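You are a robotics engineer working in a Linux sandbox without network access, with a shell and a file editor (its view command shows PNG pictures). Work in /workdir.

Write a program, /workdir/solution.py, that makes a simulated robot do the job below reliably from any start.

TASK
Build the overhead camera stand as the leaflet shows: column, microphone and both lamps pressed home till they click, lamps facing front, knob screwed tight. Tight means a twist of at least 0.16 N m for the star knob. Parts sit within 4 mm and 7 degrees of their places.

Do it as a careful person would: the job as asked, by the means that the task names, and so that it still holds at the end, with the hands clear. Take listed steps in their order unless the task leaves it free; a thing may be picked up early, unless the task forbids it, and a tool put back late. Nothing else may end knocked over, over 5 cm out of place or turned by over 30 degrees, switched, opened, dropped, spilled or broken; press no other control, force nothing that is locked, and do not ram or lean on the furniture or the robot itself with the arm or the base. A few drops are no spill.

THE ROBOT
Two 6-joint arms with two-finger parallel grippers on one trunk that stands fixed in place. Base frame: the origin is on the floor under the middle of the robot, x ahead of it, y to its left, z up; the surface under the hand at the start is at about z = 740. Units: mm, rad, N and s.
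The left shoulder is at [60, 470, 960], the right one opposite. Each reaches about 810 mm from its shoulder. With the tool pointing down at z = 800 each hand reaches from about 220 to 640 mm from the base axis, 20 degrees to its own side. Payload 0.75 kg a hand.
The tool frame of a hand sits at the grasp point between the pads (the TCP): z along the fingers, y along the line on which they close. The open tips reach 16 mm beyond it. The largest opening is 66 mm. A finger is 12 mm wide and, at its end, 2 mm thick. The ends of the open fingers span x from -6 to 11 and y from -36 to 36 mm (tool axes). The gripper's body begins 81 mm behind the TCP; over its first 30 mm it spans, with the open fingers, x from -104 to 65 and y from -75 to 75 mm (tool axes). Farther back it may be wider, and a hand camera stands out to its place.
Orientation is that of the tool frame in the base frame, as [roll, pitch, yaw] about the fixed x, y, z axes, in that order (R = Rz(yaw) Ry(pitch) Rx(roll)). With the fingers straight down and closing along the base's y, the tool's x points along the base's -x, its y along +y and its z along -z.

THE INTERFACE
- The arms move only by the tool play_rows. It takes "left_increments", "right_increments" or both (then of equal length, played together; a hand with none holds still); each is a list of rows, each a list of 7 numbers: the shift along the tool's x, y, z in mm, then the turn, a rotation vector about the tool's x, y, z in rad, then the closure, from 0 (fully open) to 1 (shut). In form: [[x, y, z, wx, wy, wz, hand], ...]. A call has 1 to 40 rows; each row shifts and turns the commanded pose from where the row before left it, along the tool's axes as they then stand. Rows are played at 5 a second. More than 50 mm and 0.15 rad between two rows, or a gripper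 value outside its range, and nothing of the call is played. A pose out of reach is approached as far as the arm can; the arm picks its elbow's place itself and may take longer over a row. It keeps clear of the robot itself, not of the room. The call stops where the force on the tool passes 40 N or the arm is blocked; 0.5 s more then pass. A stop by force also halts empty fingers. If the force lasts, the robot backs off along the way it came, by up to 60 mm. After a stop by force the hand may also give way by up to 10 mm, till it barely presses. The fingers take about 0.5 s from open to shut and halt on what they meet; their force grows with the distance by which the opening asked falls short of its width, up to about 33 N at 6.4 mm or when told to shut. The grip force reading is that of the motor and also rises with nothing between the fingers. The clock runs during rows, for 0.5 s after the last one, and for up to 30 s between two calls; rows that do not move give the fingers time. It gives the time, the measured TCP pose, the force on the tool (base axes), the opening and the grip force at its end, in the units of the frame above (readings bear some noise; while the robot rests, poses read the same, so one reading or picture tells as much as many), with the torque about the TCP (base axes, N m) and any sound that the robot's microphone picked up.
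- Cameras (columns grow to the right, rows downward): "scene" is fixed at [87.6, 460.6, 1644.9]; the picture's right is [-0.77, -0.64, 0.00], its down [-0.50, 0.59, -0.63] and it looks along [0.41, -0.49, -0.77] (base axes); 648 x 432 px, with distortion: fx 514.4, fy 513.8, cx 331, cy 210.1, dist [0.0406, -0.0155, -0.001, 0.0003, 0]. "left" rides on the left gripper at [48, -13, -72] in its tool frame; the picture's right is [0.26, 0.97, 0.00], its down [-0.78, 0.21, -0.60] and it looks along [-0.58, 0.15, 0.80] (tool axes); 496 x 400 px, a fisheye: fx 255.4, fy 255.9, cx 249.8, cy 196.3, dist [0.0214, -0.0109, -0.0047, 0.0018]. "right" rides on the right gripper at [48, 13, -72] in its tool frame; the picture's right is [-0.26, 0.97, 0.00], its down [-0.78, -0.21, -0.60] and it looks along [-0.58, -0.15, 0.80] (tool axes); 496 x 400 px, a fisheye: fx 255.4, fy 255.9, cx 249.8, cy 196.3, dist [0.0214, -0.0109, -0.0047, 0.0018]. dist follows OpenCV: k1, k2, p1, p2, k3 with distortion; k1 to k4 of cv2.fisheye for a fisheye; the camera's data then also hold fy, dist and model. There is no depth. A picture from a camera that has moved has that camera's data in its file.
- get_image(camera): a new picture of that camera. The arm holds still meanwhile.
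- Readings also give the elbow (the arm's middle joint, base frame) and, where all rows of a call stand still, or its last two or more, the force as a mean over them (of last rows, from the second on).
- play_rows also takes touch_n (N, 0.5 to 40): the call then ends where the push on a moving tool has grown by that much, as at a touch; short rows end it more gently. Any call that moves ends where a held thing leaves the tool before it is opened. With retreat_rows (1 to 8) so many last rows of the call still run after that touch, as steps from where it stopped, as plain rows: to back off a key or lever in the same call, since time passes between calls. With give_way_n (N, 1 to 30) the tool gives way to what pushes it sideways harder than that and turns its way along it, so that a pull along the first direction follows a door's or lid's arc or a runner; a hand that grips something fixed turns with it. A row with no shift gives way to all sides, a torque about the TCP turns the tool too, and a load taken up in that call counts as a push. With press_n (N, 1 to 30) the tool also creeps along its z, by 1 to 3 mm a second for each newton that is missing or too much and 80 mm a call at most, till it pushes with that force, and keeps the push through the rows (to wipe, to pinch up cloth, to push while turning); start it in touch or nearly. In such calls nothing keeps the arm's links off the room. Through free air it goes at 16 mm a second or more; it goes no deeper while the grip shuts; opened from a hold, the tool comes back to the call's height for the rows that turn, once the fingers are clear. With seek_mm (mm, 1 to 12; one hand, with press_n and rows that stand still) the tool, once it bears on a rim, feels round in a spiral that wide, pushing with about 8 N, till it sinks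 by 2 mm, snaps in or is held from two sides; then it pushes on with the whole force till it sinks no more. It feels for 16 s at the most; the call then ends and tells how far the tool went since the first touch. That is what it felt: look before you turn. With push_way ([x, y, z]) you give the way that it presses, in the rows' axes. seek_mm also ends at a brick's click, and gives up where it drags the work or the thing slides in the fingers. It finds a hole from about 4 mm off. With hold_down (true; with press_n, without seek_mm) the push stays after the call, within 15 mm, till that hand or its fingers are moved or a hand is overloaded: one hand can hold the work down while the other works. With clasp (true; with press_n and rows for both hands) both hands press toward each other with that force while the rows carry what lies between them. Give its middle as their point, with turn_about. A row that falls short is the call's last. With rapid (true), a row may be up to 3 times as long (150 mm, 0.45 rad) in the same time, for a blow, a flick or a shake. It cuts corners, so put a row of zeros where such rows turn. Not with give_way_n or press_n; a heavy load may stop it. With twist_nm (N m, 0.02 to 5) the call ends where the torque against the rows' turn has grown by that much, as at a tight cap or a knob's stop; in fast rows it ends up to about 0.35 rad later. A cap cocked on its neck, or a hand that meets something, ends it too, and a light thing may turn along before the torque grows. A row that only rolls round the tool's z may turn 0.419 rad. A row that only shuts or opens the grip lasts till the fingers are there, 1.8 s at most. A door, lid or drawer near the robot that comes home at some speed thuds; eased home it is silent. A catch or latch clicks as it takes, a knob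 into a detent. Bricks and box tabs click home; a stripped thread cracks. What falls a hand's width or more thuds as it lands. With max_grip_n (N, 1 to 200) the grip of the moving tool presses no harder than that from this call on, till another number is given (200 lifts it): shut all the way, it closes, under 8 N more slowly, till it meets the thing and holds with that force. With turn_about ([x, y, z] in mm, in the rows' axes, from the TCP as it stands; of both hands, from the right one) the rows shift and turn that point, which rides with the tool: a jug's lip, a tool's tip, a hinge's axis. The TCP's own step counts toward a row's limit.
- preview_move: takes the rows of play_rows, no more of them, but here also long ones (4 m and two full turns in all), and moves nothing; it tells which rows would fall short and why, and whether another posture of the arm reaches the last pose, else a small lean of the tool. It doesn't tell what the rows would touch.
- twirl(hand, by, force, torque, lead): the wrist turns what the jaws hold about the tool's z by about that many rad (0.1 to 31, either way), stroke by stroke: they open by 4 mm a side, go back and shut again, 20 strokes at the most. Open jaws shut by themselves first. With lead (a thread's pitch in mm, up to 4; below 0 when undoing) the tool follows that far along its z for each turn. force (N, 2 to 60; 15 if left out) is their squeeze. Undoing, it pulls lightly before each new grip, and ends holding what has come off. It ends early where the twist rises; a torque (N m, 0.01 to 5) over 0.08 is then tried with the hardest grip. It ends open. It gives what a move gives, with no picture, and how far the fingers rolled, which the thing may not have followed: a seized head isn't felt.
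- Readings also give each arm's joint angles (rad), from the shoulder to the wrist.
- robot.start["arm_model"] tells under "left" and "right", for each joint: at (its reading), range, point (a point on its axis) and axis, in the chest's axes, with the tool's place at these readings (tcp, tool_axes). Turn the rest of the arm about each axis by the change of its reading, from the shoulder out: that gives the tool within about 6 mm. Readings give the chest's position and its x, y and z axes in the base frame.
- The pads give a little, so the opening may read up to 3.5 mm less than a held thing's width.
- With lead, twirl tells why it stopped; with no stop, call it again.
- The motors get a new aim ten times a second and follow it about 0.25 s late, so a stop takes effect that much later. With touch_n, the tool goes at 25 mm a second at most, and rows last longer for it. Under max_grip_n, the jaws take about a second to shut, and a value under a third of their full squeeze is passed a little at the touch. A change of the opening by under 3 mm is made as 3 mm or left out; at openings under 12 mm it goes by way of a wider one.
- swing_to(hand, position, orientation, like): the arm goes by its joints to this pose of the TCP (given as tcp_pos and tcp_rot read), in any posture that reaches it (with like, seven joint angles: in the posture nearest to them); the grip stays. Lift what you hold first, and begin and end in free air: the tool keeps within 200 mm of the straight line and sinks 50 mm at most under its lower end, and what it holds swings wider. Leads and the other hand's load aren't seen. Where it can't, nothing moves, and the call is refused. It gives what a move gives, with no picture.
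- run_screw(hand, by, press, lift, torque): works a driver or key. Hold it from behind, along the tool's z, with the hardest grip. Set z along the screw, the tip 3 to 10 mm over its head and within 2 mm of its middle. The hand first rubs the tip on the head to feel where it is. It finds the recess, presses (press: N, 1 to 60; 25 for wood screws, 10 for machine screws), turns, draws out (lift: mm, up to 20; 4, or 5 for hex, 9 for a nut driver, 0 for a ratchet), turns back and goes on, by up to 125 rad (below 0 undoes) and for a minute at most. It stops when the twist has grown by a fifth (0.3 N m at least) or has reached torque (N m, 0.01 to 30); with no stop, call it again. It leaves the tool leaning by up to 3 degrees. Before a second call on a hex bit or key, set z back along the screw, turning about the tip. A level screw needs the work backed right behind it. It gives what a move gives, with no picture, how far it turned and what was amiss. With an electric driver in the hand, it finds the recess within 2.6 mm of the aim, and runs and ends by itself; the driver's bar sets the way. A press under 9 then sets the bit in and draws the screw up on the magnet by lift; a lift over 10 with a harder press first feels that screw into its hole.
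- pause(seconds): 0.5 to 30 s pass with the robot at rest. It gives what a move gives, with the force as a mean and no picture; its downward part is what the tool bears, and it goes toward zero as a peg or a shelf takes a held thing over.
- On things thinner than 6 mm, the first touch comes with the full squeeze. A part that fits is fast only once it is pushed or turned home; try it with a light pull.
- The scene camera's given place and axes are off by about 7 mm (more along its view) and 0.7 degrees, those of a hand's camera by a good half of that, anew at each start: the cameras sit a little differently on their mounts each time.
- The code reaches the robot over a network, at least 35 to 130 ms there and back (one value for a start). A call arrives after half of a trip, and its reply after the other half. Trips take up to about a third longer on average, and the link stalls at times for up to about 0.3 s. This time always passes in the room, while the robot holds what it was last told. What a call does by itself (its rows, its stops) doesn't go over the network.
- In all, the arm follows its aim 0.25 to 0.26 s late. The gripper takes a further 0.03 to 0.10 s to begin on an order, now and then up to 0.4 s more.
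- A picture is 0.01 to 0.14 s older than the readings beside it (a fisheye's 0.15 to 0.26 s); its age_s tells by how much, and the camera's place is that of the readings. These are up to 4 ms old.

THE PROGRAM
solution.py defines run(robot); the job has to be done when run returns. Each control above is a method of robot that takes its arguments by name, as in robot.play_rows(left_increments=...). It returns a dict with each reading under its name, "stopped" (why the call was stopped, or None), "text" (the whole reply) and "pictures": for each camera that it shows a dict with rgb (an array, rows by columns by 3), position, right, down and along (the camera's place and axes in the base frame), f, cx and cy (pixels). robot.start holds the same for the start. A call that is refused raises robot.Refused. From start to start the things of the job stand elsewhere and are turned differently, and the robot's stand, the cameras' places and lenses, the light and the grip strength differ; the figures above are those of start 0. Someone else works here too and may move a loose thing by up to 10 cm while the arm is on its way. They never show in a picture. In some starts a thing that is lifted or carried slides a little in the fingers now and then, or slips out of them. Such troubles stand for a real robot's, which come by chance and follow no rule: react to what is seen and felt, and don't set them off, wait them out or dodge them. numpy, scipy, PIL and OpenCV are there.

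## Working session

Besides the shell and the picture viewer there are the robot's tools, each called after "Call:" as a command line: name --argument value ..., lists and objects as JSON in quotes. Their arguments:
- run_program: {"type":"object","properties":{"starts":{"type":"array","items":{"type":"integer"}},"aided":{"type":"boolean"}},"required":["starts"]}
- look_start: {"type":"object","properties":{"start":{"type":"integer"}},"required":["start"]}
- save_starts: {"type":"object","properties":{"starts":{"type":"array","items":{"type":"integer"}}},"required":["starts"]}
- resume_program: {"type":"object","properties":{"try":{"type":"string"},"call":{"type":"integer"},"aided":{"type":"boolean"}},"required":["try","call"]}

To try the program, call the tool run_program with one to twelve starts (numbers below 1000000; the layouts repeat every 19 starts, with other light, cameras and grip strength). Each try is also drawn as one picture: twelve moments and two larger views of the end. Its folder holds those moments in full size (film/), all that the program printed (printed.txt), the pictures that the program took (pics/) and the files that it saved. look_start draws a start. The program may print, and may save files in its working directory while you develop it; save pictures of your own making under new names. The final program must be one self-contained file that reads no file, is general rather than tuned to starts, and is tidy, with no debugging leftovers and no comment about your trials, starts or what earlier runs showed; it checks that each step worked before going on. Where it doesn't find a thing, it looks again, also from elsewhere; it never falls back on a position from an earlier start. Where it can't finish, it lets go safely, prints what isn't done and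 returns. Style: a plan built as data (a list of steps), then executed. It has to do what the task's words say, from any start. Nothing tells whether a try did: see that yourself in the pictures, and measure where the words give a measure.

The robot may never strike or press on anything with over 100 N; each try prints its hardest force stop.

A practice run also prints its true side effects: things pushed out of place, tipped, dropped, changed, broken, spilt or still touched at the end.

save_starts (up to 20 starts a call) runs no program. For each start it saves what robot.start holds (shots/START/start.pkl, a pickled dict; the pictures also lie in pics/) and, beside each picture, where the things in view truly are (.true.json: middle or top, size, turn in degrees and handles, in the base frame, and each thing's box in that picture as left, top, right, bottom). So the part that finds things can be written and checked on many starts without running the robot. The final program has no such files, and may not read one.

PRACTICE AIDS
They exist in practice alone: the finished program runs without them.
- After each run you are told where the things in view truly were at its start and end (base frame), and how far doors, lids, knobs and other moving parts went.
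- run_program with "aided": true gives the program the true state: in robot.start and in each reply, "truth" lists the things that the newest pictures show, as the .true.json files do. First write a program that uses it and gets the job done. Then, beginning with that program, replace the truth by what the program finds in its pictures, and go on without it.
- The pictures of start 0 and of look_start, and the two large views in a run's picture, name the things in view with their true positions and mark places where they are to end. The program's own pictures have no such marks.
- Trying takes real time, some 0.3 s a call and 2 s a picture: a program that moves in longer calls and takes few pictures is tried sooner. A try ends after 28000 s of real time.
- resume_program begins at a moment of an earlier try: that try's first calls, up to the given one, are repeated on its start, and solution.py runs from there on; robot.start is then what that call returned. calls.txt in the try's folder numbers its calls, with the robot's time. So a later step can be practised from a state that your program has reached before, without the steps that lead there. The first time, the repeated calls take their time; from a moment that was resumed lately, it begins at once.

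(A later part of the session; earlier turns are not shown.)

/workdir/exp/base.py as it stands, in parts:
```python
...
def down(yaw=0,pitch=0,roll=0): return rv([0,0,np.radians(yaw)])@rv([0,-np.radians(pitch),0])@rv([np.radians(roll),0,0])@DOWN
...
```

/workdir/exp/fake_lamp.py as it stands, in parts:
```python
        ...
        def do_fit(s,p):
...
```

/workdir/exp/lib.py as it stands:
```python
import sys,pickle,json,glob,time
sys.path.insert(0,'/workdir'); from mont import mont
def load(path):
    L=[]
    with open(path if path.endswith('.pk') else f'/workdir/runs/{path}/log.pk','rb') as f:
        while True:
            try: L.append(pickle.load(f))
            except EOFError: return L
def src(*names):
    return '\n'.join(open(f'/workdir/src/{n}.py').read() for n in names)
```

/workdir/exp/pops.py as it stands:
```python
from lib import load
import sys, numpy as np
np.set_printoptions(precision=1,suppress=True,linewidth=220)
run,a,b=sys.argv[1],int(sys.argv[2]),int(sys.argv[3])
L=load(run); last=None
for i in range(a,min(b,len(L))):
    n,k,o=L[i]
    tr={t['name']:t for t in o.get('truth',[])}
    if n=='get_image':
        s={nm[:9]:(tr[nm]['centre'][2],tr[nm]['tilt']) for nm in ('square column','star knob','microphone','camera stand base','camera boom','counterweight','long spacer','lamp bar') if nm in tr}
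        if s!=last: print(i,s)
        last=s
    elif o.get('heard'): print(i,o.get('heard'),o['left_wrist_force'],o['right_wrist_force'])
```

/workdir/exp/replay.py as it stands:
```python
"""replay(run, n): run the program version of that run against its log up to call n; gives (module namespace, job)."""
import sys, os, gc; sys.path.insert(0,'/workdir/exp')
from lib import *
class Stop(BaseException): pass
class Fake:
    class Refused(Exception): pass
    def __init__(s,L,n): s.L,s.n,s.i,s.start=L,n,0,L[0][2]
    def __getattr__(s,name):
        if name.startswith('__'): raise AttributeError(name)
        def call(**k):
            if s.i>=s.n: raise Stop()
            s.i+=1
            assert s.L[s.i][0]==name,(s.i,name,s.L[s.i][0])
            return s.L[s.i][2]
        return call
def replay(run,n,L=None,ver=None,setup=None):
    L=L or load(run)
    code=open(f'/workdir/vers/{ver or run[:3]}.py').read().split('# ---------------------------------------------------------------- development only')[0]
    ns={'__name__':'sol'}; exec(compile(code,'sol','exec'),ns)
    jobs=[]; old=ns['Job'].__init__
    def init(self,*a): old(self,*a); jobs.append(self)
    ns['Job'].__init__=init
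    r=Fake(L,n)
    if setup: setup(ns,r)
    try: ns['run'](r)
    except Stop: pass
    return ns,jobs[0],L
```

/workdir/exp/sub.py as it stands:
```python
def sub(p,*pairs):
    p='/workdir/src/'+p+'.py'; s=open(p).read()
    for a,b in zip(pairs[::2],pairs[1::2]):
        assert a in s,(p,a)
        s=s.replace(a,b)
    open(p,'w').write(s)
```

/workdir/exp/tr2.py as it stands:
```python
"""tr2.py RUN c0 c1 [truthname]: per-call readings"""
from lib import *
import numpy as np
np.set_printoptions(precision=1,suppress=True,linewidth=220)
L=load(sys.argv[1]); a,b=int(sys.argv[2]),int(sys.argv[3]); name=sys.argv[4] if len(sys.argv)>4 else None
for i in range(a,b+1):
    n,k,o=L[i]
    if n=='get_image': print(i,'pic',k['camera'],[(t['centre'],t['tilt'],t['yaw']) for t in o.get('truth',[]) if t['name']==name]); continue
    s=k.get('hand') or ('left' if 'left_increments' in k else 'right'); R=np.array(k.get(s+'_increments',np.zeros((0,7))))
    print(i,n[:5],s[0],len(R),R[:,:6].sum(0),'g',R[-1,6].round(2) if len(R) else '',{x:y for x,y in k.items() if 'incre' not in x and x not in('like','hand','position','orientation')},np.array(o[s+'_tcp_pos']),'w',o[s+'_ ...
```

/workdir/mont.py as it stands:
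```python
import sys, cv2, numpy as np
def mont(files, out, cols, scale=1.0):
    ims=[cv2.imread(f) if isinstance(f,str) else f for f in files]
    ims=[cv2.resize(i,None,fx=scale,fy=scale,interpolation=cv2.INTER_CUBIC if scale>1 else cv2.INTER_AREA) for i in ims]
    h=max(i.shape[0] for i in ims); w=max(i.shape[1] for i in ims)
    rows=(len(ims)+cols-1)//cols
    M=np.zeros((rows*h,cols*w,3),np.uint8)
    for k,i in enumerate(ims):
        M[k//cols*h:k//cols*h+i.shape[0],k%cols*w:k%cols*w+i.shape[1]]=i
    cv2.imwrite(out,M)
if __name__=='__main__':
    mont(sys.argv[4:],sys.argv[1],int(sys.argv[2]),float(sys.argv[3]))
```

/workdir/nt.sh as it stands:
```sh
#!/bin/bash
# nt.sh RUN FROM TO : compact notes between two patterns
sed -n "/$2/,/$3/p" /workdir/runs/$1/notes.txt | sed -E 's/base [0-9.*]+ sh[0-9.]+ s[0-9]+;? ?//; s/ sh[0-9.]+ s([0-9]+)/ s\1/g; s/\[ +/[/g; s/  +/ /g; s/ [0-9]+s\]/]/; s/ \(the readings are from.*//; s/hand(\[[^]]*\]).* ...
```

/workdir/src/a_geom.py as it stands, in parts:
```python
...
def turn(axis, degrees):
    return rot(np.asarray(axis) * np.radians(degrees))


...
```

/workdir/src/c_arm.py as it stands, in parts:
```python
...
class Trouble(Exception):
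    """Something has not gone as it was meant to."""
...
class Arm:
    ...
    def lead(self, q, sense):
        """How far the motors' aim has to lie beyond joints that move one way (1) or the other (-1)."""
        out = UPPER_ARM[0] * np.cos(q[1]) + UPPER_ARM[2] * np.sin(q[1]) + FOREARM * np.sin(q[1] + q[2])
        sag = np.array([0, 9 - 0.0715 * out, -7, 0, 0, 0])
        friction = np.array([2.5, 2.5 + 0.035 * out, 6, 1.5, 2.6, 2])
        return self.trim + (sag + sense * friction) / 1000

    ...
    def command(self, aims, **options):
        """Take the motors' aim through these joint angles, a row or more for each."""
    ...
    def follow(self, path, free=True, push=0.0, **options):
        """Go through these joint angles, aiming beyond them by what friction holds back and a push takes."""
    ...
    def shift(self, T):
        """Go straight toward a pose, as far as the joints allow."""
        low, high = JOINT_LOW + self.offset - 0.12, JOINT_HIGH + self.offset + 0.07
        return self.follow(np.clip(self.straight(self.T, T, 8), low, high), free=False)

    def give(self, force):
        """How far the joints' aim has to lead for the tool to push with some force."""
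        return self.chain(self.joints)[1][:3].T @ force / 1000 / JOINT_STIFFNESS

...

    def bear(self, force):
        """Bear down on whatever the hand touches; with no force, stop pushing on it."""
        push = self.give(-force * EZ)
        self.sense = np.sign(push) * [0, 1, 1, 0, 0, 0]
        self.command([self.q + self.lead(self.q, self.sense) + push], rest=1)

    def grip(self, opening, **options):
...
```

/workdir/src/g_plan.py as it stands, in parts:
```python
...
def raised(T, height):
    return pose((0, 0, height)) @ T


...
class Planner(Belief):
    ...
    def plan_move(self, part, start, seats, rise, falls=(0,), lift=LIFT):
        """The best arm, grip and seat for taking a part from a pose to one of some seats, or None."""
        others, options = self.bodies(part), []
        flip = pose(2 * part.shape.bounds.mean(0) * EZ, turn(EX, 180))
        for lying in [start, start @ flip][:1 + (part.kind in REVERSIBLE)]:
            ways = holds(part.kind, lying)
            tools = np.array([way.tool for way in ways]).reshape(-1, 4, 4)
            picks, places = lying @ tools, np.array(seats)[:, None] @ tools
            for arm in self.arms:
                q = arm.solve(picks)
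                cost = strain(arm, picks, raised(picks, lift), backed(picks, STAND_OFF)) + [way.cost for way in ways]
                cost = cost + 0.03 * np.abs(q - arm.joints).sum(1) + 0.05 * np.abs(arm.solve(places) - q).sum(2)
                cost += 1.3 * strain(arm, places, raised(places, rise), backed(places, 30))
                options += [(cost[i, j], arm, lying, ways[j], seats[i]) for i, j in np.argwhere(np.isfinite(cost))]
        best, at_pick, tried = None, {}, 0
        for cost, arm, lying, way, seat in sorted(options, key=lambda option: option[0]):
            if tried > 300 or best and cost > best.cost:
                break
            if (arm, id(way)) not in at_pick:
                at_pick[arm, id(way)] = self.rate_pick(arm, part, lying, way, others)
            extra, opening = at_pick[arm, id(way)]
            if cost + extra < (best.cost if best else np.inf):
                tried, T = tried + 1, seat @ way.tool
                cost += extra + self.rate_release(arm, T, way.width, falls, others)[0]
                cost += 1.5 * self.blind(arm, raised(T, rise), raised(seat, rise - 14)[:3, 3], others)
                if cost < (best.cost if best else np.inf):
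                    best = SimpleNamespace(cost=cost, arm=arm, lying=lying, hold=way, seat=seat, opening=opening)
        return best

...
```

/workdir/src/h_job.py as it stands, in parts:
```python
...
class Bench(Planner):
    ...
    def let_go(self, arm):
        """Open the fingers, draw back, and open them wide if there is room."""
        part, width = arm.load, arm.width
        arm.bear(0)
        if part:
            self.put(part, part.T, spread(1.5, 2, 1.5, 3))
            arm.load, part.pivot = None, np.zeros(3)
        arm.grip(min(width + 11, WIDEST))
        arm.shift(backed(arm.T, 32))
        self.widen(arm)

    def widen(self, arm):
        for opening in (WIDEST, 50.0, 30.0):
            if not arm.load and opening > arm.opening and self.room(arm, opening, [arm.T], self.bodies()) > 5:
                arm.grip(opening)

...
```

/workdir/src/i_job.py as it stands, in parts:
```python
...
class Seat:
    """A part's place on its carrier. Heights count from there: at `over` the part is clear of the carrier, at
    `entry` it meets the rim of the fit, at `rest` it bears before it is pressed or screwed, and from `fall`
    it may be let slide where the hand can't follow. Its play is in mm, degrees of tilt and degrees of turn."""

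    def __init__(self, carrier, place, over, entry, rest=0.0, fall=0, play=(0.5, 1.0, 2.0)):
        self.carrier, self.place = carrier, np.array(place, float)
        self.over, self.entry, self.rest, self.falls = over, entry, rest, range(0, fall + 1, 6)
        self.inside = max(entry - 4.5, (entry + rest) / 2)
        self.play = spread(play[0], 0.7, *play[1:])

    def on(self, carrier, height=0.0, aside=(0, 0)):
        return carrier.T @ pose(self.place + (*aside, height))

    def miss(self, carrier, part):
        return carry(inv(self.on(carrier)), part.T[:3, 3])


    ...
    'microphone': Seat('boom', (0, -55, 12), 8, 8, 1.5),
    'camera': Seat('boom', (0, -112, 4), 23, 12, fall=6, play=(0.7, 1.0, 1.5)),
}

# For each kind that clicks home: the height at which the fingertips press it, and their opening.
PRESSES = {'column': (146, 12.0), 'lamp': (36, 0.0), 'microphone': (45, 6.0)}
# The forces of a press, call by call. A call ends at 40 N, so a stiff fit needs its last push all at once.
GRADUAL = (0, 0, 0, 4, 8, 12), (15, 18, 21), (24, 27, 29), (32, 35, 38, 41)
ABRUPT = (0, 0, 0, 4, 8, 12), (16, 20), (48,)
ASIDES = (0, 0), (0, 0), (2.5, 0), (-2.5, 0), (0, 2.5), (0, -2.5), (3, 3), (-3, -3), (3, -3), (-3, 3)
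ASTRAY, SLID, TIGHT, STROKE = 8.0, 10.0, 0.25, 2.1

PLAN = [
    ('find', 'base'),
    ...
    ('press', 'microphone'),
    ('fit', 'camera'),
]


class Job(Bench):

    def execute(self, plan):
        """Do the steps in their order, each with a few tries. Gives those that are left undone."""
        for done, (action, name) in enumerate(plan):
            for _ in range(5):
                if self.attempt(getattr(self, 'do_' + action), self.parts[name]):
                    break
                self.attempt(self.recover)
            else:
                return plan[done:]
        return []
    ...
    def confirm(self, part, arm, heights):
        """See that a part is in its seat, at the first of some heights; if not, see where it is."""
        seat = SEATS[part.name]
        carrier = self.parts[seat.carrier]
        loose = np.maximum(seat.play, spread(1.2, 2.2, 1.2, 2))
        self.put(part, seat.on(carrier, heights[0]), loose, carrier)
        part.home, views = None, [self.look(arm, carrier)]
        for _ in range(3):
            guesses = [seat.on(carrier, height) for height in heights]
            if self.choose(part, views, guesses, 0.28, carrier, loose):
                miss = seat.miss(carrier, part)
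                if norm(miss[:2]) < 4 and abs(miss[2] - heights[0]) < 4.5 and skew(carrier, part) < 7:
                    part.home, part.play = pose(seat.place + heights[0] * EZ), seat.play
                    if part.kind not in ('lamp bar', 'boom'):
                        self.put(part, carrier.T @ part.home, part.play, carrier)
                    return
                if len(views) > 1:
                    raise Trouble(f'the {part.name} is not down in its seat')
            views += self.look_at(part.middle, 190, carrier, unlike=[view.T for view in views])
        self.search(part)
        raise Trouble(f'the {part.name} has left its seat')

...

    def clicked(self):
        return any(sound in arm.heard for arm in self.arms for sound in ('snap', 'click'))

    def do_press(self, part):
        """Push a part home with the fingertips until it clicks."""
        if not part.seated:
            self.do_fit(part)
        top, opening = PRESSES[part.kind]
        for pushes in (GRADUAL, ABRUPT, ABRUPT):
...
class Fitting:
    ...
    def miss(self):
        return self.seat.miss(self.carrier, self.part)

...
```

```bash
cd /workdir && cat src/x_dev.py; cat exp/mkstate.py; cat exp/sub.py; grep -n "heard" src/*.py exp/fake*.py exp/smoke*.py exp/summ.py | cut -c1-160
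```

```text
# ---------------------------------------------------------------- development only
import pickle, time, traceback, os, sys
np.set_printoptions(precision=1, suppress=True, linewidth=200)
ROBOT, JOB, DRAW = None, None, True


class Logged:
    def __init__(self, robot):
        self.robot, self.start, self.Refused, self.n, self.last = robot, robot.start, robot.Refused, 0, robot.start
        self.f = open('log.pk', 'wb')
        pickle.dump(('start', None, robot.start), self.f)

    def __getattr__(self, name):
        if name.startswith('__'):

        def call(**k):
            o = getattr(self.robot, name)(**k)
            self.n += 1
            self.last = dict(self.last, **o)
            pickle.dump((name, k, o), self.f)
            self.f.flush()
            extra = [l[:230] for l in o['text'].split('\n') if not l.startswith(('clock', 'left', 'right_', 'right j', 'chest', 'taken', 'truth', 'stops so'))]
            if extra:
                note('   <', name, *extra)
            return o
        return call


def note(*a):
    head = f"[{ROBOT.n} {ROBOT.last.get('clock', 0):.0f}s]" if ROBOT else ''
    with open('notes.txt', 'a') as f:
        print(head, *[np.round(b, 2) if isinstance(b, (float, np.floating)) else b for b in a], file=f)


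def six(T):
    return f'{T[:3, 3]} t{tilt_of(T):.1f} y{yaw_of(T):.1f}'


def overlay(v, bodies, zoom=1.5):
    im = (255 * (v.rgb[..., ::-1] / 255.) ** .7).astype(np.uint8)
    im = cv2.resize(im, None, fx=zoom, fy=zoom, interpolation=cv2.INTER_CUBIC)
    for i, (s, T) in enumerate(bodies):
        for u in v.marks(s, T, v.in_line(s, T, bodies[:i] + bodies[i + 1:]), 6).uv:
            cv2.circle(im, tuple(np.rint((u + .5) * zoom * 4 - 2).astype(int)), 2, (0, 255, 0), -1, cv2.LINE_AA, 2)
    return cv2.rotate(im, cv2.ROTATE_180)


def hook(cls, name, before=None, after=None):
    old = getattr(cls, name)

    def new(self, *a, **k):
        if before:
            before(self, *a, **k)
        r = old(self, *a, **k)
        if after:
            after(self, r, *a, **k)
        return r
    setattr(cls, name, new)


def dump_state(job, start):
    def ref(x):
        if isinstance(x, Arm): return ('@arm', x.side)
        if isinstance(x, Thing): return ('@thing', x.name)
        if type(x) is list: return [ref(y) for y in x]
        return x
    skip = ('robot', 'shape', 'slot', 'things', 'arms', 'parts', 'boards', 'base')
    plain = lambda o: {k: ref(v) for k, v in vars(o).items() if k not in skip}
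    start = {k: v for k, v in start.items() if k not in ('text', 'truth')}
    start['text'] = ''
    start['pictures'] = {k: dict(v, rgb=np.zeros((8, 8, 3), np.uint8)) for k, v in start['pictures'].items()}
    return dict(start=start, job=plain(job), arms=[plain(a) for a in job.arms], things=[plain(t) for t in job.things])


def load_state(robot):
    import base64, zlib
    st = pickle.loads(zlib.decompress(base64.b64decode(STATE)))
    job = Job(SimpleNamespace(start=st['start']))
    def deref(x):
        if type(x) is tuple and x and isinstance(x[0], str) and x[0] == '@arm': return next(a for a in job.arms if a.side == x[1])
        if type(x) is tuple and x and isinstance(x[0], str) and x[0] == '@thing': return next(t for t in job.things if t.name == x[1])
        if type(x) is list: return [deref(y) for y in x]
        return x
    for o, d in [(job, st['job']), *zip(job.arms, st['arms']), *zip(job.things, st['things'])]:
        vars(o).update({k: deref(v) for k, v in d.items()})
    for o in [job, *job.arms]:
        o.robot = robot
    robot.first = st['start']
    return job


TRUE = {'base': 'camera stand base', 'battery': 'battery pack', 'boom': 'camera boom', 'camera': 'small camera', 'column': 'square column', 'lamp': 'little lamp', 'knob': 'star knob'}
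CUR = [None]


def truth_of(t):
    return min([x for x in ROBOT.last.get('truth') or [] if x['name'] == TRUE.get(t.kind, t.kind)], key=lambda x: norm(x['centre'] - t.middle), default=None)


def after_look(job, v, arm, *w):
    out = [f'stand {v.stand:.2f}' + ' BELIED' * bool(v.belied)] if v.stand else ['BELIED'] if v.belied else []
    for t in dict.fromkeys([*w, *[arm.load] * bool(arm.load)]):
        f = v.fits.get(t)
        s = f'{t.name} ' + (f'{f.edges:.2f}*{f.agree:.2f} s{f.surprise:.0f}' if f else 'NONE')
        if t.name == CUR[0] and t.name in SEATS:
            c = job.parts[SEATS[t.name].carrier]
            rel = inv(SEATS[t.name].on(c)) @ t.T
            if norm(rel[:2, 3]) < 25:
                s += f' miss{rel[:3, 3]} t{tilt_of(rel):.1f} y{wrap(yaw_of(rel), 360 / (HABITS[t.kind][0] or 360)):.1f}'
                a, b = truth_of(t), truth_of(c)
                if a and b:
                    s += f" ERR{(t.middle - c.middle - np.array(a['centre']) + b['centre']) @ c.T[:3, :3]} tt{a['tilt']}/{b['tilt']}"
            if t is arm.load:
                s += f' h{carry(t.local, t.pivot)}'
        out.append(s)
    note('look', arm.side[0], '; '.join(out))
    if DRAW:
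        cv2.imwrite(f'v{ROBOT.n:04d}.jpg', overlay(v, job.bodies()), [1, 88])


def show_move(job, m, part, *a, **k):
    P, S = m.lying @ m.hold.tool, getattr(m, 'seat', m.lying) @ m.hold.tool
    note('took', part.name, m.arm.side, f'cost {m.cost:.1f} w{m.hold.width} c{m.hold.centre} open{m.opening} lean {180 - tilt_of(P):.0f}/{180 - tilt_of(S):.0f} read w{m.arm.width}', six(m.lying))


def after_follow(arm, r, path, free=True, **k):
    if not free or not r:
        T, f = arm.chain(path[-1])[0], sys._getframe(2)
        while f.f_code.co_name in ('glide', 'new'):
            f = f.f_back
        if f.f_code.co_name != 'shift' or not r:
            fit = FIT[0] if FIT[0] and FIT[0].part is arm.load else None
            note('  ', f.f_code.co_name, 'short', gap(T, arm.T)[:3], 'F', np.array(ROBOT.last.get(arm.side + '_mean force', ROBOT.last[arm.side + '_wrist_force'])), *(['miss', fit.miss] if fit else []))


def after_roll(arm, r, *a, **k):
    if k:
        knob = truth_of(JOB.parts['knob'])
        note('   roll', r, k['twist_nm'], f'q6 {arm.q[5]:.2f} w{arm.width}', arm.T[:3, 3], 'Tz', ROBOT.last[arm.side + '_ft_torque'][2], knob and (knob['centre'][2], knob['yaw']))


def before_attempt(job, action, *a):
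    global JOB
    JOB = job
    name = action.__name__
    note('==', name, *[getattr(p, 'name', '') for p in a if isinstance(p, Thing)], f'cpu {time.process_time():.0f}')
    if name.startswith('do_'):
        CUR[0] = a[0].name
        job.step = name[3:], a[0].name
        pickle.dump(dump_state(job, ROBOT.first), open(f'state{ROBOT.n:04d}.pk', 'wb'))


def loud(job, action, *a):
    before_attempt(job, action, *a)
    try:
        action(*a)
    except Exception as trouble:
        note('TROUBLE', trouble, '' if isinstance(trouble, Trouble) else traceback.format_exc())
        print('Trouble:', CUR[0], str(trouble)[:60])
        return False
    return True


FIT = [None]
Job.attempt = loud
hook(Bench, 'look', after=after_look)
hook(Bench, 'take', after=show_move)
hook(Arm, 'follow', after=after_follow)
hook(Arm, 'roll', after=after_roll)
hook(Fitting, 'run', before=lambda f, t: FIT.__setitem__(0, f))
hook(Belief, 'choose', after=lambda j, r, t, *a, **k: note('  choose', t.name, float(r), (six(t.T) if t.root is not j.base or t is j.base else f'at{SEATS[t.name].miss(t.parent, t)} t{tilt_of(t.local):.1f} y{yaw_of(t.local):.1f}') if r else ''))
hook(Bench, 'search', before=lambda j, p, *a: note('SEARCH', p.name))
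hook(Bench, 'survey', after=lambda j, r: note('offsets', *[a.offset * 1000 for a in j.arms], *[gap(a.mount, a.bracket)[:3] for a in j.arms], 'leaflet', j.leaflet))
hook(Job, 'do_site', after=lambda j, r, b: note('base at', six(j.base.T), j.stand_cost(j.base.T[None])))
plain_run = run


def run(robot):
    global ROBOT
    ROBOT = Logged(robot)
    ROBOT.first = robot.start
    try:
        if 'STATE' in globals():
            job = load_state(ROBOT)
            print('undone', job.execute(PLAN[PLAN.index(job.step):][:STEPS]))
            job.clear_off()
        else:
            plain_run(ROBOT)
        note('END')
    except Exception as e:
        note(traceback.format_exc())
        print('CRASH', CUR[0], repr(e)[:150])
"""mkstate.py RUN CALL -> src/y_state.py (state of the job at that call, for resume_program)"""
import sys,os,base64,zlib; sys.path.insert(0,'/workdir/exp')
from replay import *
run,n=sys.argv[1],int(sys.argv[2])
f=f'/workdir/runs/{run}/state{n:04d}.pk'
if os.path.exists(f): st=pickle.load(open(f,'rb'))
else:
    ns,job,L=replay(run,n)
    ns['ROBOT']=None
    code=open('/workdir/src/x_dev.py').read(); exec(code[code.index('def dump_state'):code.index('def load_state')],ns)
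    st=ns['dump_state'](job,L[0][2])
open('/workdir/src/y_state.py','w').write('\nSTATE = '+repr(base64.b64encode(zlib.compress(pickle.dumps(st))).decode())+'\n')
print('state of',run,n,len(pickle.dumps(st)))
def sub(p,*pairs):
    p='/workdir/src/'+p+'.py'; s=open(p).read()
    for a,b in zip(pairs[::2],pairs[1::2]):
        assert a in s,(p,a)
        s=s.replace(a,b)
    open(p,'w').write(s)
src/c_arm.py:27:        self.offset, self.heard = np.zeros(6), ''
src/c_arm.py:91:        self.heard += f" {reply.get('heard', '')}"
src/i_job.py:176:            arm.heard = ''
src/i_job.py:234:        return any(sound in arm.heard for arm in self.arms for sound in ('snap', 'click'))
src/i_job.py:256:            print(f'The {part.name} is down in its seat, but no click was heard.')
exp/fake.py:30:        s.r['heard']='snap' if s.pressing else ''; json.dumps(k); return s.r
```

```bash
cd /workdir && for s in 019_start62 019_start63 017_start49; do ./nt.sh $s '== do_press microphone' '== do_fit camera' 200; echo; done; cd exp; python3 pops.py 019_start62 430 470 | cut -c1-200; python3 pops.py 019_start63 440 470 | cut -c1-200
```

```text
[438] == do_press microphone cpu 63
[441] look l stand 0.74; microphone 0.73*0.91 s1 miss[-0.1 0.2 1.4] t0.5 y0.0 ERR[-0.1 0.3 0.9] tt0/0
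[444] do_press short [-2.7 1.4 -20. ] F [2.1 -2.1 18.9]
[445] do_press short [-3.7 4.8 -36.4] F [1.5 -0.1 26.7]
[446] < play_rows stopped in row 5 (left hand): the force on the tool passed its limit at 40 N
[446] do_press short [-5.2 9. -52.3] F [3.1 -4.6 40.5]
[450] look l stand 0.73; boom 0.67*0.94 s1
[450] choose microphone 0.56 at[0.7 0.1 -0.1] t0.2 y-0.0
[453] look l stand 0.75; microphone 0.74*0.91 s1 miss[0.3 -0. 0.1] t0.1 y-0.0 ERR[0.6 0. -0.5] tt0/0
[456] do_press short [-1. 4.9 -21.8] F [0.9 -3.2 18.6]
[457] < play_rows heard: snap
[457] do_press short [-2.8 7.7 -35.4] F [1.2 -3. 26.2]
[461] look l stand 0.74; boom 0.66*0.93 s1
[461] choose microphone 0.54 at[0.1 0.2 -0.1] t0.3 y-0.0
[461] == do_fit camera cpu 65

[442] == do_press microphone cpu 116
[444] look r stand 0.76; microphone 0.75*0.88 s1 miss[-0.2 0.1 1.4] t0.4 y0.0 ERR[0.3 -0.1 0.8] tt0/0
[448] do_press short [-0.9 -2.7 -16.6] F [-0.3 0. 14.5]
[449] do_press short [-4.7 -4.2 -29.4] F [2.5 4.6 31.6]
[450] < play_rows stopped in row 5 (right hand): the force on the tool passed its limit at 40 N
[450] do_press short [-5.7 -6.9 -42.5] F [3.3 5.4 40.5]
[454] look r stand 0.77; boom 0.75*0.99 s1
[454] choose microphone 0.68 at[-0.5 0.2 -0.1] t0.3 y-0.0
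[457] look r stand 0.78; microphone 0.77*0.89 s1 miss[-0.3 0.2 0.1] t0.3 y-0.0 ERR[0.1 0.2 -0.5] tt0/0
[460] do_press short [-2.2 -4.5 -17.6] F [1.2 2.7 18.7]
[461] < play_rows heard: snap
[461] do_press short [-2.4 -6.5 -29. ] F [2.1 6. 27.2]
[465] look r stand 0.77; boom 0.74*0.97 s1
[465] choose microphone 0.67 at[-0.3 0.3 -0.6] t0.4 y0.0
[465] == do_fit camera cpu 118

[415] == do_press microphone cpu 62
[418] look l stand 0.77; microphone 0.78*0.92 s0 miss[-0.1 0.2 1.5] t0.2 y0.0 ERR[-0.3 0.2 0.7] tt0/0
[421] do_press short [-0.1 3.5 -13.2] F [-0.7 0.4 15.5]
[422] do_press short [-1.1 5.4 -23.8] F [-1.4 -1.1 22. ]
[423] < play_rows heard: snap stopped in row 5 (left hand): the force on the tool passed its limit at 40 N
[423] do_press short [-3.9 9.4 -34. ] F [0.6 -4.7 39.3]
[427] look l stand 0.77; boom 0.74*0.99 s1
[427] choose microphone 0.58 at[0.1 0.3 -0.2] t0.4 y-0.0
[427] == do_fit camera cpu 63

430 {'square co': (838.0, 0), 'star knob': (920.0, 0), 'microphon': (929.0, 1), 'camera st': (766.0, 0), 'camera bo': (896.0, 1), 'counterwe': (903.0, 1), 'long spac': (860.0, 0), 'lamp bar': (827.0, 
433 {'square co': (838.0, 0), 'star knob': (920.0, 0), 'microphon': (916.0, 1), 'camera st': (766.0, 0), 'camera bo': (895.0, 0), 'counterwe': (904.0, 0), 'long spac': (860.0, 0), 'lamp bar': (827.0, 
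438 {'square co': (838.0, 0), 'star knob': (920.0, 0), 'microphon': (916.0, 0), 'camera st': (766.0, 0), 'camera bo': (895.0, 0), 'counterwe': (904.0, 0), 'long spac': (860.0, 0), 'lamp bar': (827.0, 
457 snap [2.0, -4.0, 28.7] [-1.6, 0.3, -0.3]
461 {'square co': (838.0, 0), 'star knob': (920.0, 0), 'microphon': (915.0, 0), 'camera st': (766.0, 0), 'camera bo': (895.0, 0), 'counterwe': (904.0, 0), 'long spac': (860.0, 0), 'lamp bar': (827.0, 
442 {'square co': (838.0, 0), 'star knob': (920.0, 0), 'microphon': (916.0, 0), 'camera st': (766.0, 0), 'camera bo': (895.0, 0), 'counterwe': (904.0, 0), 'long spac': (860.0, 0), 'lamp bar': (827.0, 
461 snap [0.6, 0.2, -0.3] [2.9, 7.9, 30.4]
465 {'square co': (838.0, 0), 'star knob': (920.0, 0), 'microphon': (915.0, 0), 'camera st': (766.0, 0), 'camera bo': (895.0, 0), 'counterwe': (904.0, 0), 'long spac': (860.0, 0), 'lamp bar': (827.0, 
```

```bash
cd /workdir/exp && cat > /tmp/e.py <<'E'
from sub import sub
sub('c_arm','''    def bear(self, force):
        """Bear down on whatever the hand touches; with no force, stop pushing on it."""
        push = self.give(-force * EZ)
        self.sense = np.sign(push) * [0, 1, 1, 0, 0, 0]
        self.command([self.q + self.lead(self.q, self.sense) + push], rest=1)
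''','''    def bear(self, force, rows=1):
        """Bear down on whatever the hand touches; with no force, stop pushing on it."""
        push = self.give(-force * EZ)
        self.sense = np.sign(push) * [0, 1, 1, 0, 0, 0]
        self.command(np.linspace(self.aim, self.q + self.lead(self.q, self.sense) + push, rows + 1)[1:], rest=1)
''')
sub('i_job',
'''PRESSES = {'column': (146, 12.0), 'lamp': (36, 0.0), 'microphone': (45, 6.0)}''',
'''PRESSES = {'column': (146, 12.0), 'lamp': (36, 0.0), 'microphone': (45, 6.0), 'knob': (27, 12.0)}''',
'''# For each kind that clicks home: the height''','''# For each kind that is pressed: the height''',
'''GRADUAL = (0, 0, 0, 4, 8, 12), (15, 18, 21), (24, 27, 29), (32, 35, 38, 41)''',
'''GRADUAL = (0, 0, 0, 4, 8), (12,), (15,), (18,), (21,), (24,), (27,), (29,), (32, 35, 38, 41)''',
'''    ('fit', 'camera'),
]''','''    ('fit', 'camera'),
    ('secure', 'column'),
]''',
'''class Job(Bench):

''','''class Job(Bench):
    clicks = 0

''',
'''        for arm in self.arms:
            arm.heard = ''
        for _ in range(4):''','''        self.clicks = self.heard(*CLICKS)
        for _ in range(4):''',
'''    def clicked(self):
        return any(sound in arm.heard for arm in self.arms for sound in ('snap', 'click'))

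    def do_press(self, part):
        """Push a part home with the fingertips until it clicks."""
        if not part.seated:
            self.do_fit(part)
        top, opening''','''    def heard(self, *sounds):
        return sum(arm.heard.count(sound) for arm in self.arms for sound in sounds)

    def clicked(self):
        return self.heard(*CLICKS) > self.clicks

    def do_press(self, part):
        if not part.seated:
            self.do_fit(part)
        self.press(part)
        if not self.clicked():
            print(f'No click was heard from the {part.name}.')

    def do_secure(self, _):
        """Where a click is missing or a part was heard to pop out, press all anew: the column by way of the knob."""
        pressed = [name for action, name in PLAN if action == 'press' and name != 'column']
        for name in ('knob', *pressed[::-1], 'knob'):
            self.clicks = self.heard(*CLICKS)
            if self.clicks - self.heard('pop') <= len(pressed):
                self.press(self.parts[name])
        if self.heard(*CLICKS) - self.heard('pop') <= len(pressed):
            raise Trouble('a part has not clicked home')

    def press(self, part):
        """Push on a part with the fingertips until it clicks, and ease off slowly, as a jolt may undo a click."""
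        top, opening''',
'''            arm.bear(0)
            arm.shift(raised(arm.T, 28))
            self.widen(arm)
            self.confirm(part, arm, [0.0])
        if not self.clicked():
            print(f'The {part.name} is down in its seat, but no click was heard.')
''','''            arm.bear(0, rows=10)
            arm.shift(raised(arm.T, 28))
            self.widen(arm)
            self.confirm(part, arm, [0.0])
''',
'''ASTRAY, SLID, TIGHT, STROKE = 8.0, 10.0, 0.25, 2.1
''','''ASTRAY, SLID, TIGHT, STROKE = 8.0, 10.0, 0.25, 2.1
CLICKS = 'snap', 'click'
''',
'''    it may be let slide where the hand can't follow. Its play is in mm, degrees of tilt and degrees of turn."""

    def __init__(self, carrier, place, over, entry, rest=0.0, fall=0, play=(0.5, 1.0, 2.0)):
        self.carrier, self.place = carrier, np.array(place, float)
''','''    it may be let slide where the hand can't follow. Within `slack` it counts as down. Its play is in mm, degrees
    of tilt and degrees of turn."""

    def __init__(self, carrier, place, over, entry, rest=0.0, fall=0, slack=4.5, play=(0.5, 1.0, 2.0)):
        self.carrier, self.place, self.slack = carrier, np.array(place, float), slack
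''',
'''23, 12, fall=6, play''','''23, 12, fall=6, slack=6.5, play''',
'''abs(miss[2] - heights[0]) < 4.5 and''','''abs(miss[2] - heights[0]) < seat.slack and''',
)
E
PYTHONPATH=$PYTHONPATH:. python3 /tmp/e.py; cd ..; python3 mont.py tmp/m.png 3 0.8 runs/019_start59/v00{46,48,50,52,64,78}.jpg; cd exp; python3 tr2.py 019_start59 42 53 'battery pack' | cut -c1-230
```

```text
42 pic right [([380.0, -487.0, 777.0], 0, 172.0)]
43 play_ r 7 [-0.2 -2.2 22.2  0.   0.   0. ] g 0.42 {} [ 383.6 -486.6  805.8] w 37.8 F [0.9 0.5 0.6]   [([380.0, -487.0, 777.0], 0, 172.0)]
44 play_ r 3 [0. 0. 0. 0. 0. 0.] g 1.0 {} [ 384.  -487.   805.7] w 21.3 F [ 1.4  0.5 10. ]   [([380.0, -487.0, 778.0], 0, 172.0)]
45 play_ r 8 [ -8.7   1.1 -43.9  -0.   -0.    0. ] g 1.0 {} [ 382.7 -487.6  834.7] w 21.3 F [-1.5  0.4 -4.2]   [([379.0, -487.0, 806.0], 1, 172.0)]
46 pic right [([379.0, -487.0, 806.0], 1, 172.0)]
47 play_ r 37 [-184.7  362.9   -5.9   -0.     0.    -1.7] g 1.0 {} [ 310.7 -105.2  854.2] w 21.3 F [ 0.8  1.  -0.9]   [([311.0, -110.0, 820.0], 0, -90.0)]
48 pic right [([311.0, -110.0, 820.0], 0, -90.0)]
49 play_ r 4 [-2.  -6.8 -9.4  0.1 -0.1  0. ] g 1.0 {} [ 312.6 -106.9  845.9] w 21.3 F [ 0.7  3.4 -1.9]   [([315.0, -110.0, 812.0], 4, -92.0)]
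50 pic right [([315.0, -110.0, 812.0], 4, -92.0)]
51 play_ r 3 [-2.   1.7 -0.4  0.  -0.   0. ] g 1.0 {} [ 311.5 -105.   846.8] w 21.3 F [ 0.  3. -1.]   [([314.0, -108.0, 813.0], 5, -93.0)]
52 pic right [([314.0, -108.0, 813.0], 5, -93.0)]
53 play_ r 8 [ 6.8  1.7 27.8 -0.   0.   0. ] g 1.0 {} [ 313.  -103.8  846.3] w 21.3 F [-6.1 -7.  21. ]   [([315.0, -107.0, 813.0], 4, -93.0)]
```

View /workdir/tmp/m.png

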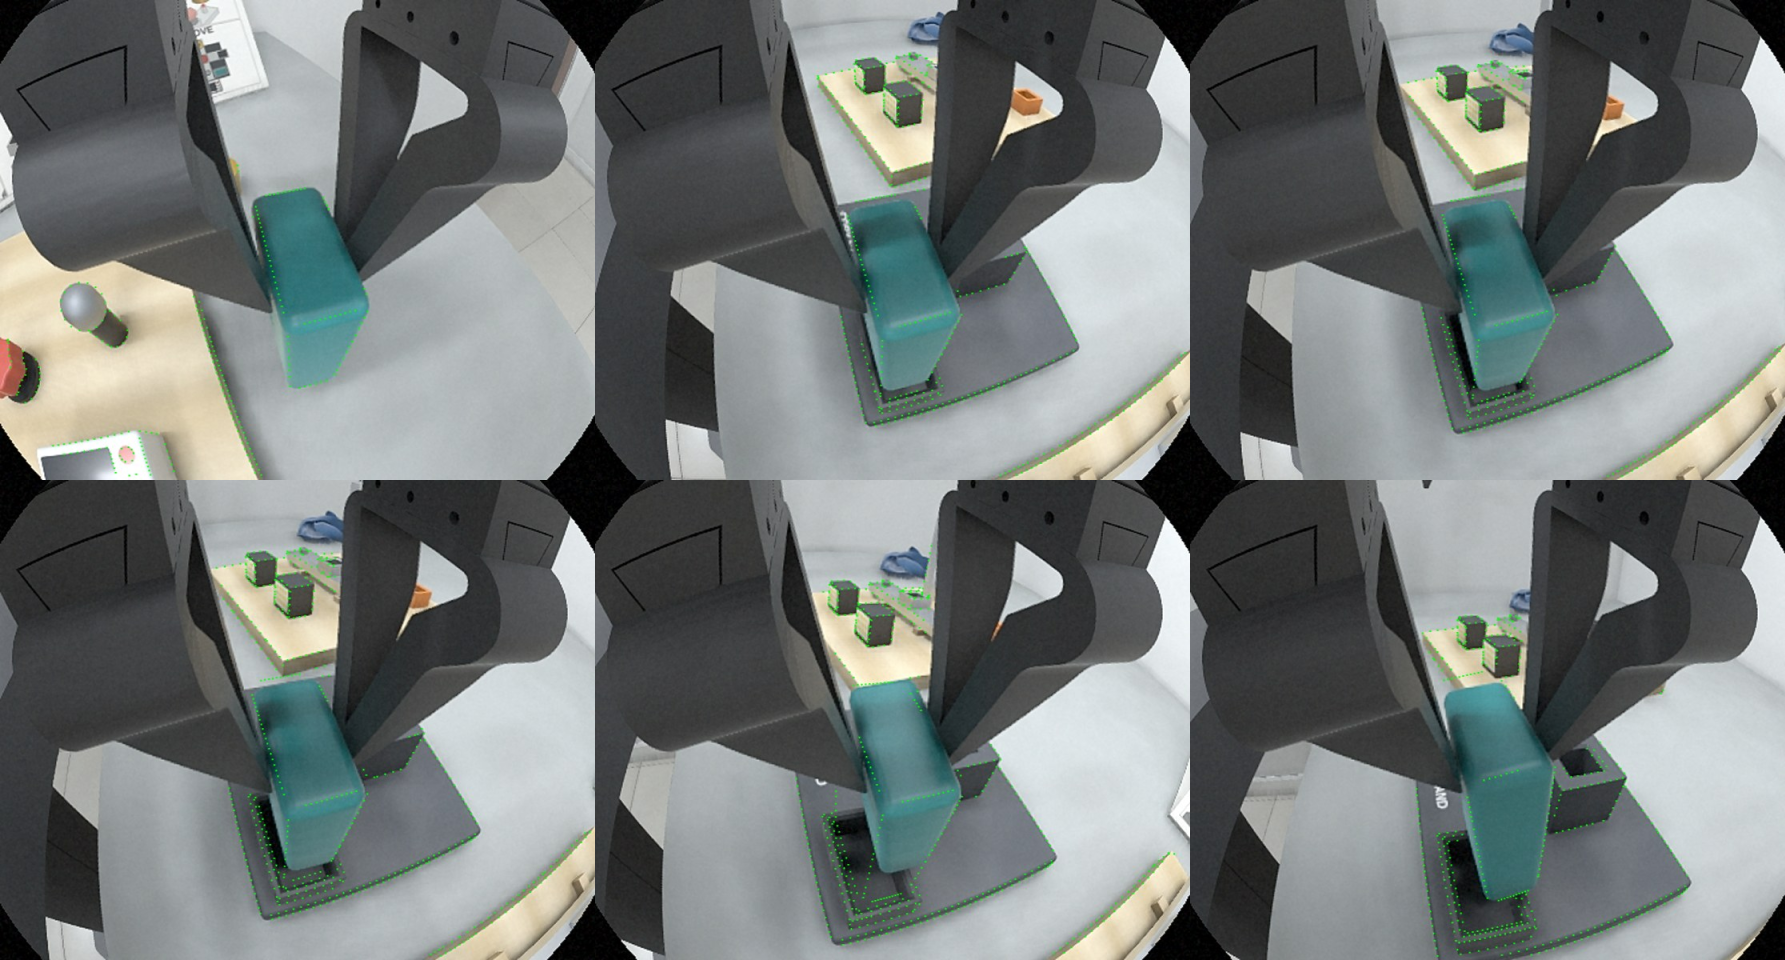

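```bash
cd /workdir && cat src/f_world.py | sed -n 1,200p
```

```text
# ---------------------------------------------------------------- what is known of the bench
class Thing:
    """A part or a board. Its pose is kept relative to what carries it: a hand, a part, or nothing.
    A part that is built in has a home on its carrier, and some play there. A part whose outline is the
    same from front and back is told once its looks have shown which is which; it is tumbled while it may be
    lying on any end. Its origin is where it was picked up, its witness the arm that saw it last."""

    def __init__(self, name, kind=None):
        self.name, self.kind = name, kind or name
        self.shape = SHAPES[self.kind]
        self.parent, self.local, self.pivot = None, None, np.zeros(3)
        self.home, self.play, self.place = None, None, np.array([450.0, 0, TABLE])
        self.told, self.tumbled, self.origin, self.witness = False, False, None, None

    @property
    def known(self):
        return self.local is not None and (not isinstance(self.parent, Thing) or self.parent.known)

    @property
    def seated(self):
        return self.home is not None

    @property
    def root(self):
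        return self.parent.root if isinstance(self.parent, Thing) else self

    @property
    def T(self):
        return self.local if self.parent is None else self.parent.T @ self.local

    @property
    def middle(self):
        return carry(self.T, self.shape.bounds.mean(0))


class Belief:
    """A Kalman filter over the arms' joint errors, the cameras' mounts and the things' poses."""

    def __init__(self, arms, things):
        self.arms, self.things = arms, things
        keys = [*arms, *[(arm, 'mount') for arm in arms], *things]
        self.slot = {key: slice(6 * i, 6 * i + 6) for i, key in enumerate(keys)}
        self.P = np.eye(6 * len(keys))
        self.corner, self.leaflet = np.array([190.0, -680.0]), np.array([np.inf, -np.inf])
        for arm in arms:
            self.forget(arm, np.full(6, 0.035))
            self.forget((arm, 'mount'), spread(4.5, 4.5, 0.35, 0.35))

    def forget(self, key, sigma):
        i = self.slot[key]
        self.P[i, :], self.P[:, i] = 0, 0
        self.doubt(key, sigma)

    def doubt(self, key, sigma, pivot=None):
        """Add to the uncertainty; a pivot is the point of a thing about which it may have turned."""
        M = np.diag(sigma) if pivot is None else lever(-key.local[:3, :3] @ pivot) * sigma
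        self.P[self.slot[key], self.slot[key]] += M @ M.T

    def doubt_waists(self, sigma):
        """Doubt whether the arms agree: both may be turned about their waists, each with what it has seen."""
        way = np.zeros(len(self.P))
        for arm in self.arms:
            way[self.slot[arm].start] = 1
        for t in self.things:
            if t.known and t.witness and not t.parent:
                way[self.slot[t]] = np.r_[np.cross(EZ, t.T[:3, 3] - t.witness.shoulder), EZ]
        self.P += np.outer(way, way) * (sigma / norm(self.arms[0].shoulder - self.arms[1].shoulder)) ** 2

    def put(self, thing, T, sigma, parent=None):
        thing.parent, thing.local = parent, T if parent is None else inv(parent.T) @ T
        self.forget(thing, sigma)

    def bodies(self, *without):
        return [(t.shape, t.T) for t in self.things if t.known and t not in without]

    def aim(self, view):
        view.T = view.arm.chain(view.q + view.arm.offset)[0] @ view.arm.mount

    def effect(self, view, thing, origin):
        """How errors in the state show as a nudge of a thing (or the fingers) in front of a camera."""
        A = np.zeros((6, len(self.P)))
        tool, J = view.arm.chain(view.q + view.arm.offset)[:2]
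        A[:, self.slot[view.arm, 'mount']] = -lever(origin - view.T[:3, 3]) @ np.kron(np.eye(2), tool[:3, :3])
        while isinstance(thing, Thing):
            axes = np.eye(3) if thing.parent is None else thing.parent.T[:3, :3]
            A[:, self.slot[thing]] = lever(origin - thing.T[:3, 3]) @ np.kron(np.eye(2), axes)
            thing = thing.parent
        if thing is not view.arm:
            A[:, self.slot[view.arm]] = -lever(origin - tool[:3, 3]) @ J
        return A

    def cover(self, view, thing):
        A = self.effect(view, thing, thing.T[:3, 3])
        return A @ self.P @ A.T

    def learn(self, view, thing, fit):
        """Take in a fit of a thing, or of an arm's own fingers."""
        seen = inv(view.T) @ fit.T
        A = self.effect(view, thing, fit.T[:3, 3])
        cover = A @ self.P @ A.T
        gain = self.P @ A.T @ np.linalg.inv(cover)
        for _ in range(2):
            change = gain @ gap(view.T @ seen, thing.T)
            for arm in self.arms:
                arm.offset = arm.offset + change[self.slot[arm]]
                arm.mount = nudged(arm.mount, change[self.slot[arm, 'mount']])
            for t in self.things:
                if t.local is not None:
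                    t.local = nudged(t.local, change[self.slot[t]])
            self.aim(view)
        self.P -= gain @ (cover - np.linalg.inv(np.linalg.inv(cover) + fit.knowledge)) @ gain.T
        self.P = (self.P + self.P.T) / 2

    def snapshot(self):
        return (self.P.copy(), [(a.offset, a.mount) for a in self.arms],
                [(t.parent, t.local, t.told) for t in self.things])

    def restore(self, snapshot):
        self.P = snapshot[0].copy()
        for arm, state in zip(self.arms, snapshot[1]):
            arm.offset, arm.mount = state
        for t, state in zip(self.things, snapshot[2]):
            t.parent, t.local, t.told = state

    def fit(self, view, thing, guess=None):
        """The best fit of a thing in a picture; the less is known, the more tries it gets."""
        self.aim(view)
        cover, others, best = self.cover(view, thing), self.bodies(thing), None
        doubt = np.sqrt(np.trace(cover[:3, :3]))
        for seed in range(1 + int(min(doubt / 4, 7 if thing.kind in GROUND else 2))):
            fit = view.align(thing.shape, thing.T, cover, others, best.T if best and seed % 2 else guess, seed)
            if fit and (fit.share > 0.2 or fit.count > 40):
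                fit.doubt = doubt
                best = max(best or fit, fit, key=lambda f: f.score / (1 + f.spill))
            if best and (best.edges > 0.85 or best.score < 0.15):
                break
        return best

    def see(self, view, thing, guess=None, least=0.3, share=0.0):
        """Fit a thing in a picture and learn from the fit if it is good: the wider the doubt, the better."""
        fit = self.fit(view, thing, guess)
        if fit is not None:
            sharp = fit.edges > 0.7 and fit.agree > least / 2
            fair = fit.score > least and fit.edges > 0.4 + 0.2 * ramp(fit.doubt, 4, 10) * (guess is None)
            fit.good = fit.surprise < 6 and (sharp or fair) and (fit.doubt < 12 or fit.share > share)
            if fit.good:
                self.learn(view, thing, fit)
                thing.root.witness = view.arm
                if thing.kind in SIDED:
                    self.tell_sides(view, thing, fit)
        return fit

    def tell_sides(self, view, thing, fit):
        """Turn a thing round where its looks say so: a lamp by its light panel, the camera by its colours."""
        others, ways = view.in_line(thing.shape, thing.T, self.bodies(thing)), (fit.T, fit.T @ HALF_TURN)
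        ratings = colours = [view.colours(thing.shape, T, others)[0] for T in ways]
        if thing.kind == 'lamp':
            panels = np.array([view.contrast(T @ LAMP_FRONT, 10, (16.3, 16.3), others) for T in ways])
            near = norm(thing.middle - view.T[:3, 3]) < 250
            ratings = 1.0 * (panels > 0.5) - near * (panels < 0.15)
        if ratings[1] > ratings[0] + 0.08:
            thing.local, fit.score = thing.local @ HALF_TURN, fit.edges * colours[1]
        thing.told = thing.told or abs(ratings[1] - ratings[0]) > 0.08

    def floor(self, points):
        """The height of the table, board or base plate under each point."""
        z = np.full(len(points), TABLE)
        for t in self.things:
            if t.kind in GROUND and t.known:
                plate = t.shape.solids[0]
                z[(np.abs(carry(inv(t.T), points)[:, :2]) < plate.half[:2]).all(1)] = TABLE + plate.hi[2]
        return z

    def telling(self, view, paint, others):
        """The pixels of a paint that nothing known explains and that lie before the table."""
        x, y, _ = view.on_level(np.mgrid[0:view.height:4, 0:view.width:4][::-1].reshape(2, -1).T, TABLE).T
        table = (x > self.corner[0] - 10) & (y > self.corner[1] - 60)
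        if paint in GREYS:
            table &= (x < self.leaflet[0] + 40) | (y > self.leaflet[1])
        table = cv2.resize(np.uint8(table.reshape(len(view.free[::4]), -1)), (view.width, view.height))
        return view.unexplained(paint, others) * table

    def guesses(self, thing, views, centre, radius, mistakes, lying, count):
        """Poses near a place, but not at some others, at which the pictures have a thing's colours."""
        cell, size = 4.0, thing.shape.size
        axes = [np.arange(max(c - radius, lo) - size / 2, min(c + radius, hi) + size / 2, cell)
                for c, lo, hi in zip(centre, self.corner, (780, 680))]
        grid = np.stack([*np.meshgrid(*axes, indexing='ij'), np.zeros([len(a) for a in axes])], -1)
        allowed = (grid[..., :2] > self.corner).all(-1)
        for place in mistakes:
            allowed &= np.linalg.norm(grid[..., :2] - place[:2], axis=-1) > 30
        level = thing.kind in GROUND
        grid[..., 2] = TABLE if level else self.floor(grid.reshape(-1, 3)).reshape(grid.shape[:2])
        core, pad = thing.shape.core(90 if level else 40), int(size / 2 / cell) + 2
        riders = [t for t in self.things if t.root is thing and t is not thing]
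        extra = [(carry(inv(thing.T) @ t.T, point), paint) for t in riders for point, paint in t.shape.core(20)]
        core += [(point, paint) for point, paint in extra if paint not in GREYS and norm(point[:2]) < size / 2]
        others = self.bodies(thing, *riders)
        for view in views:
            self.aim(view)
```

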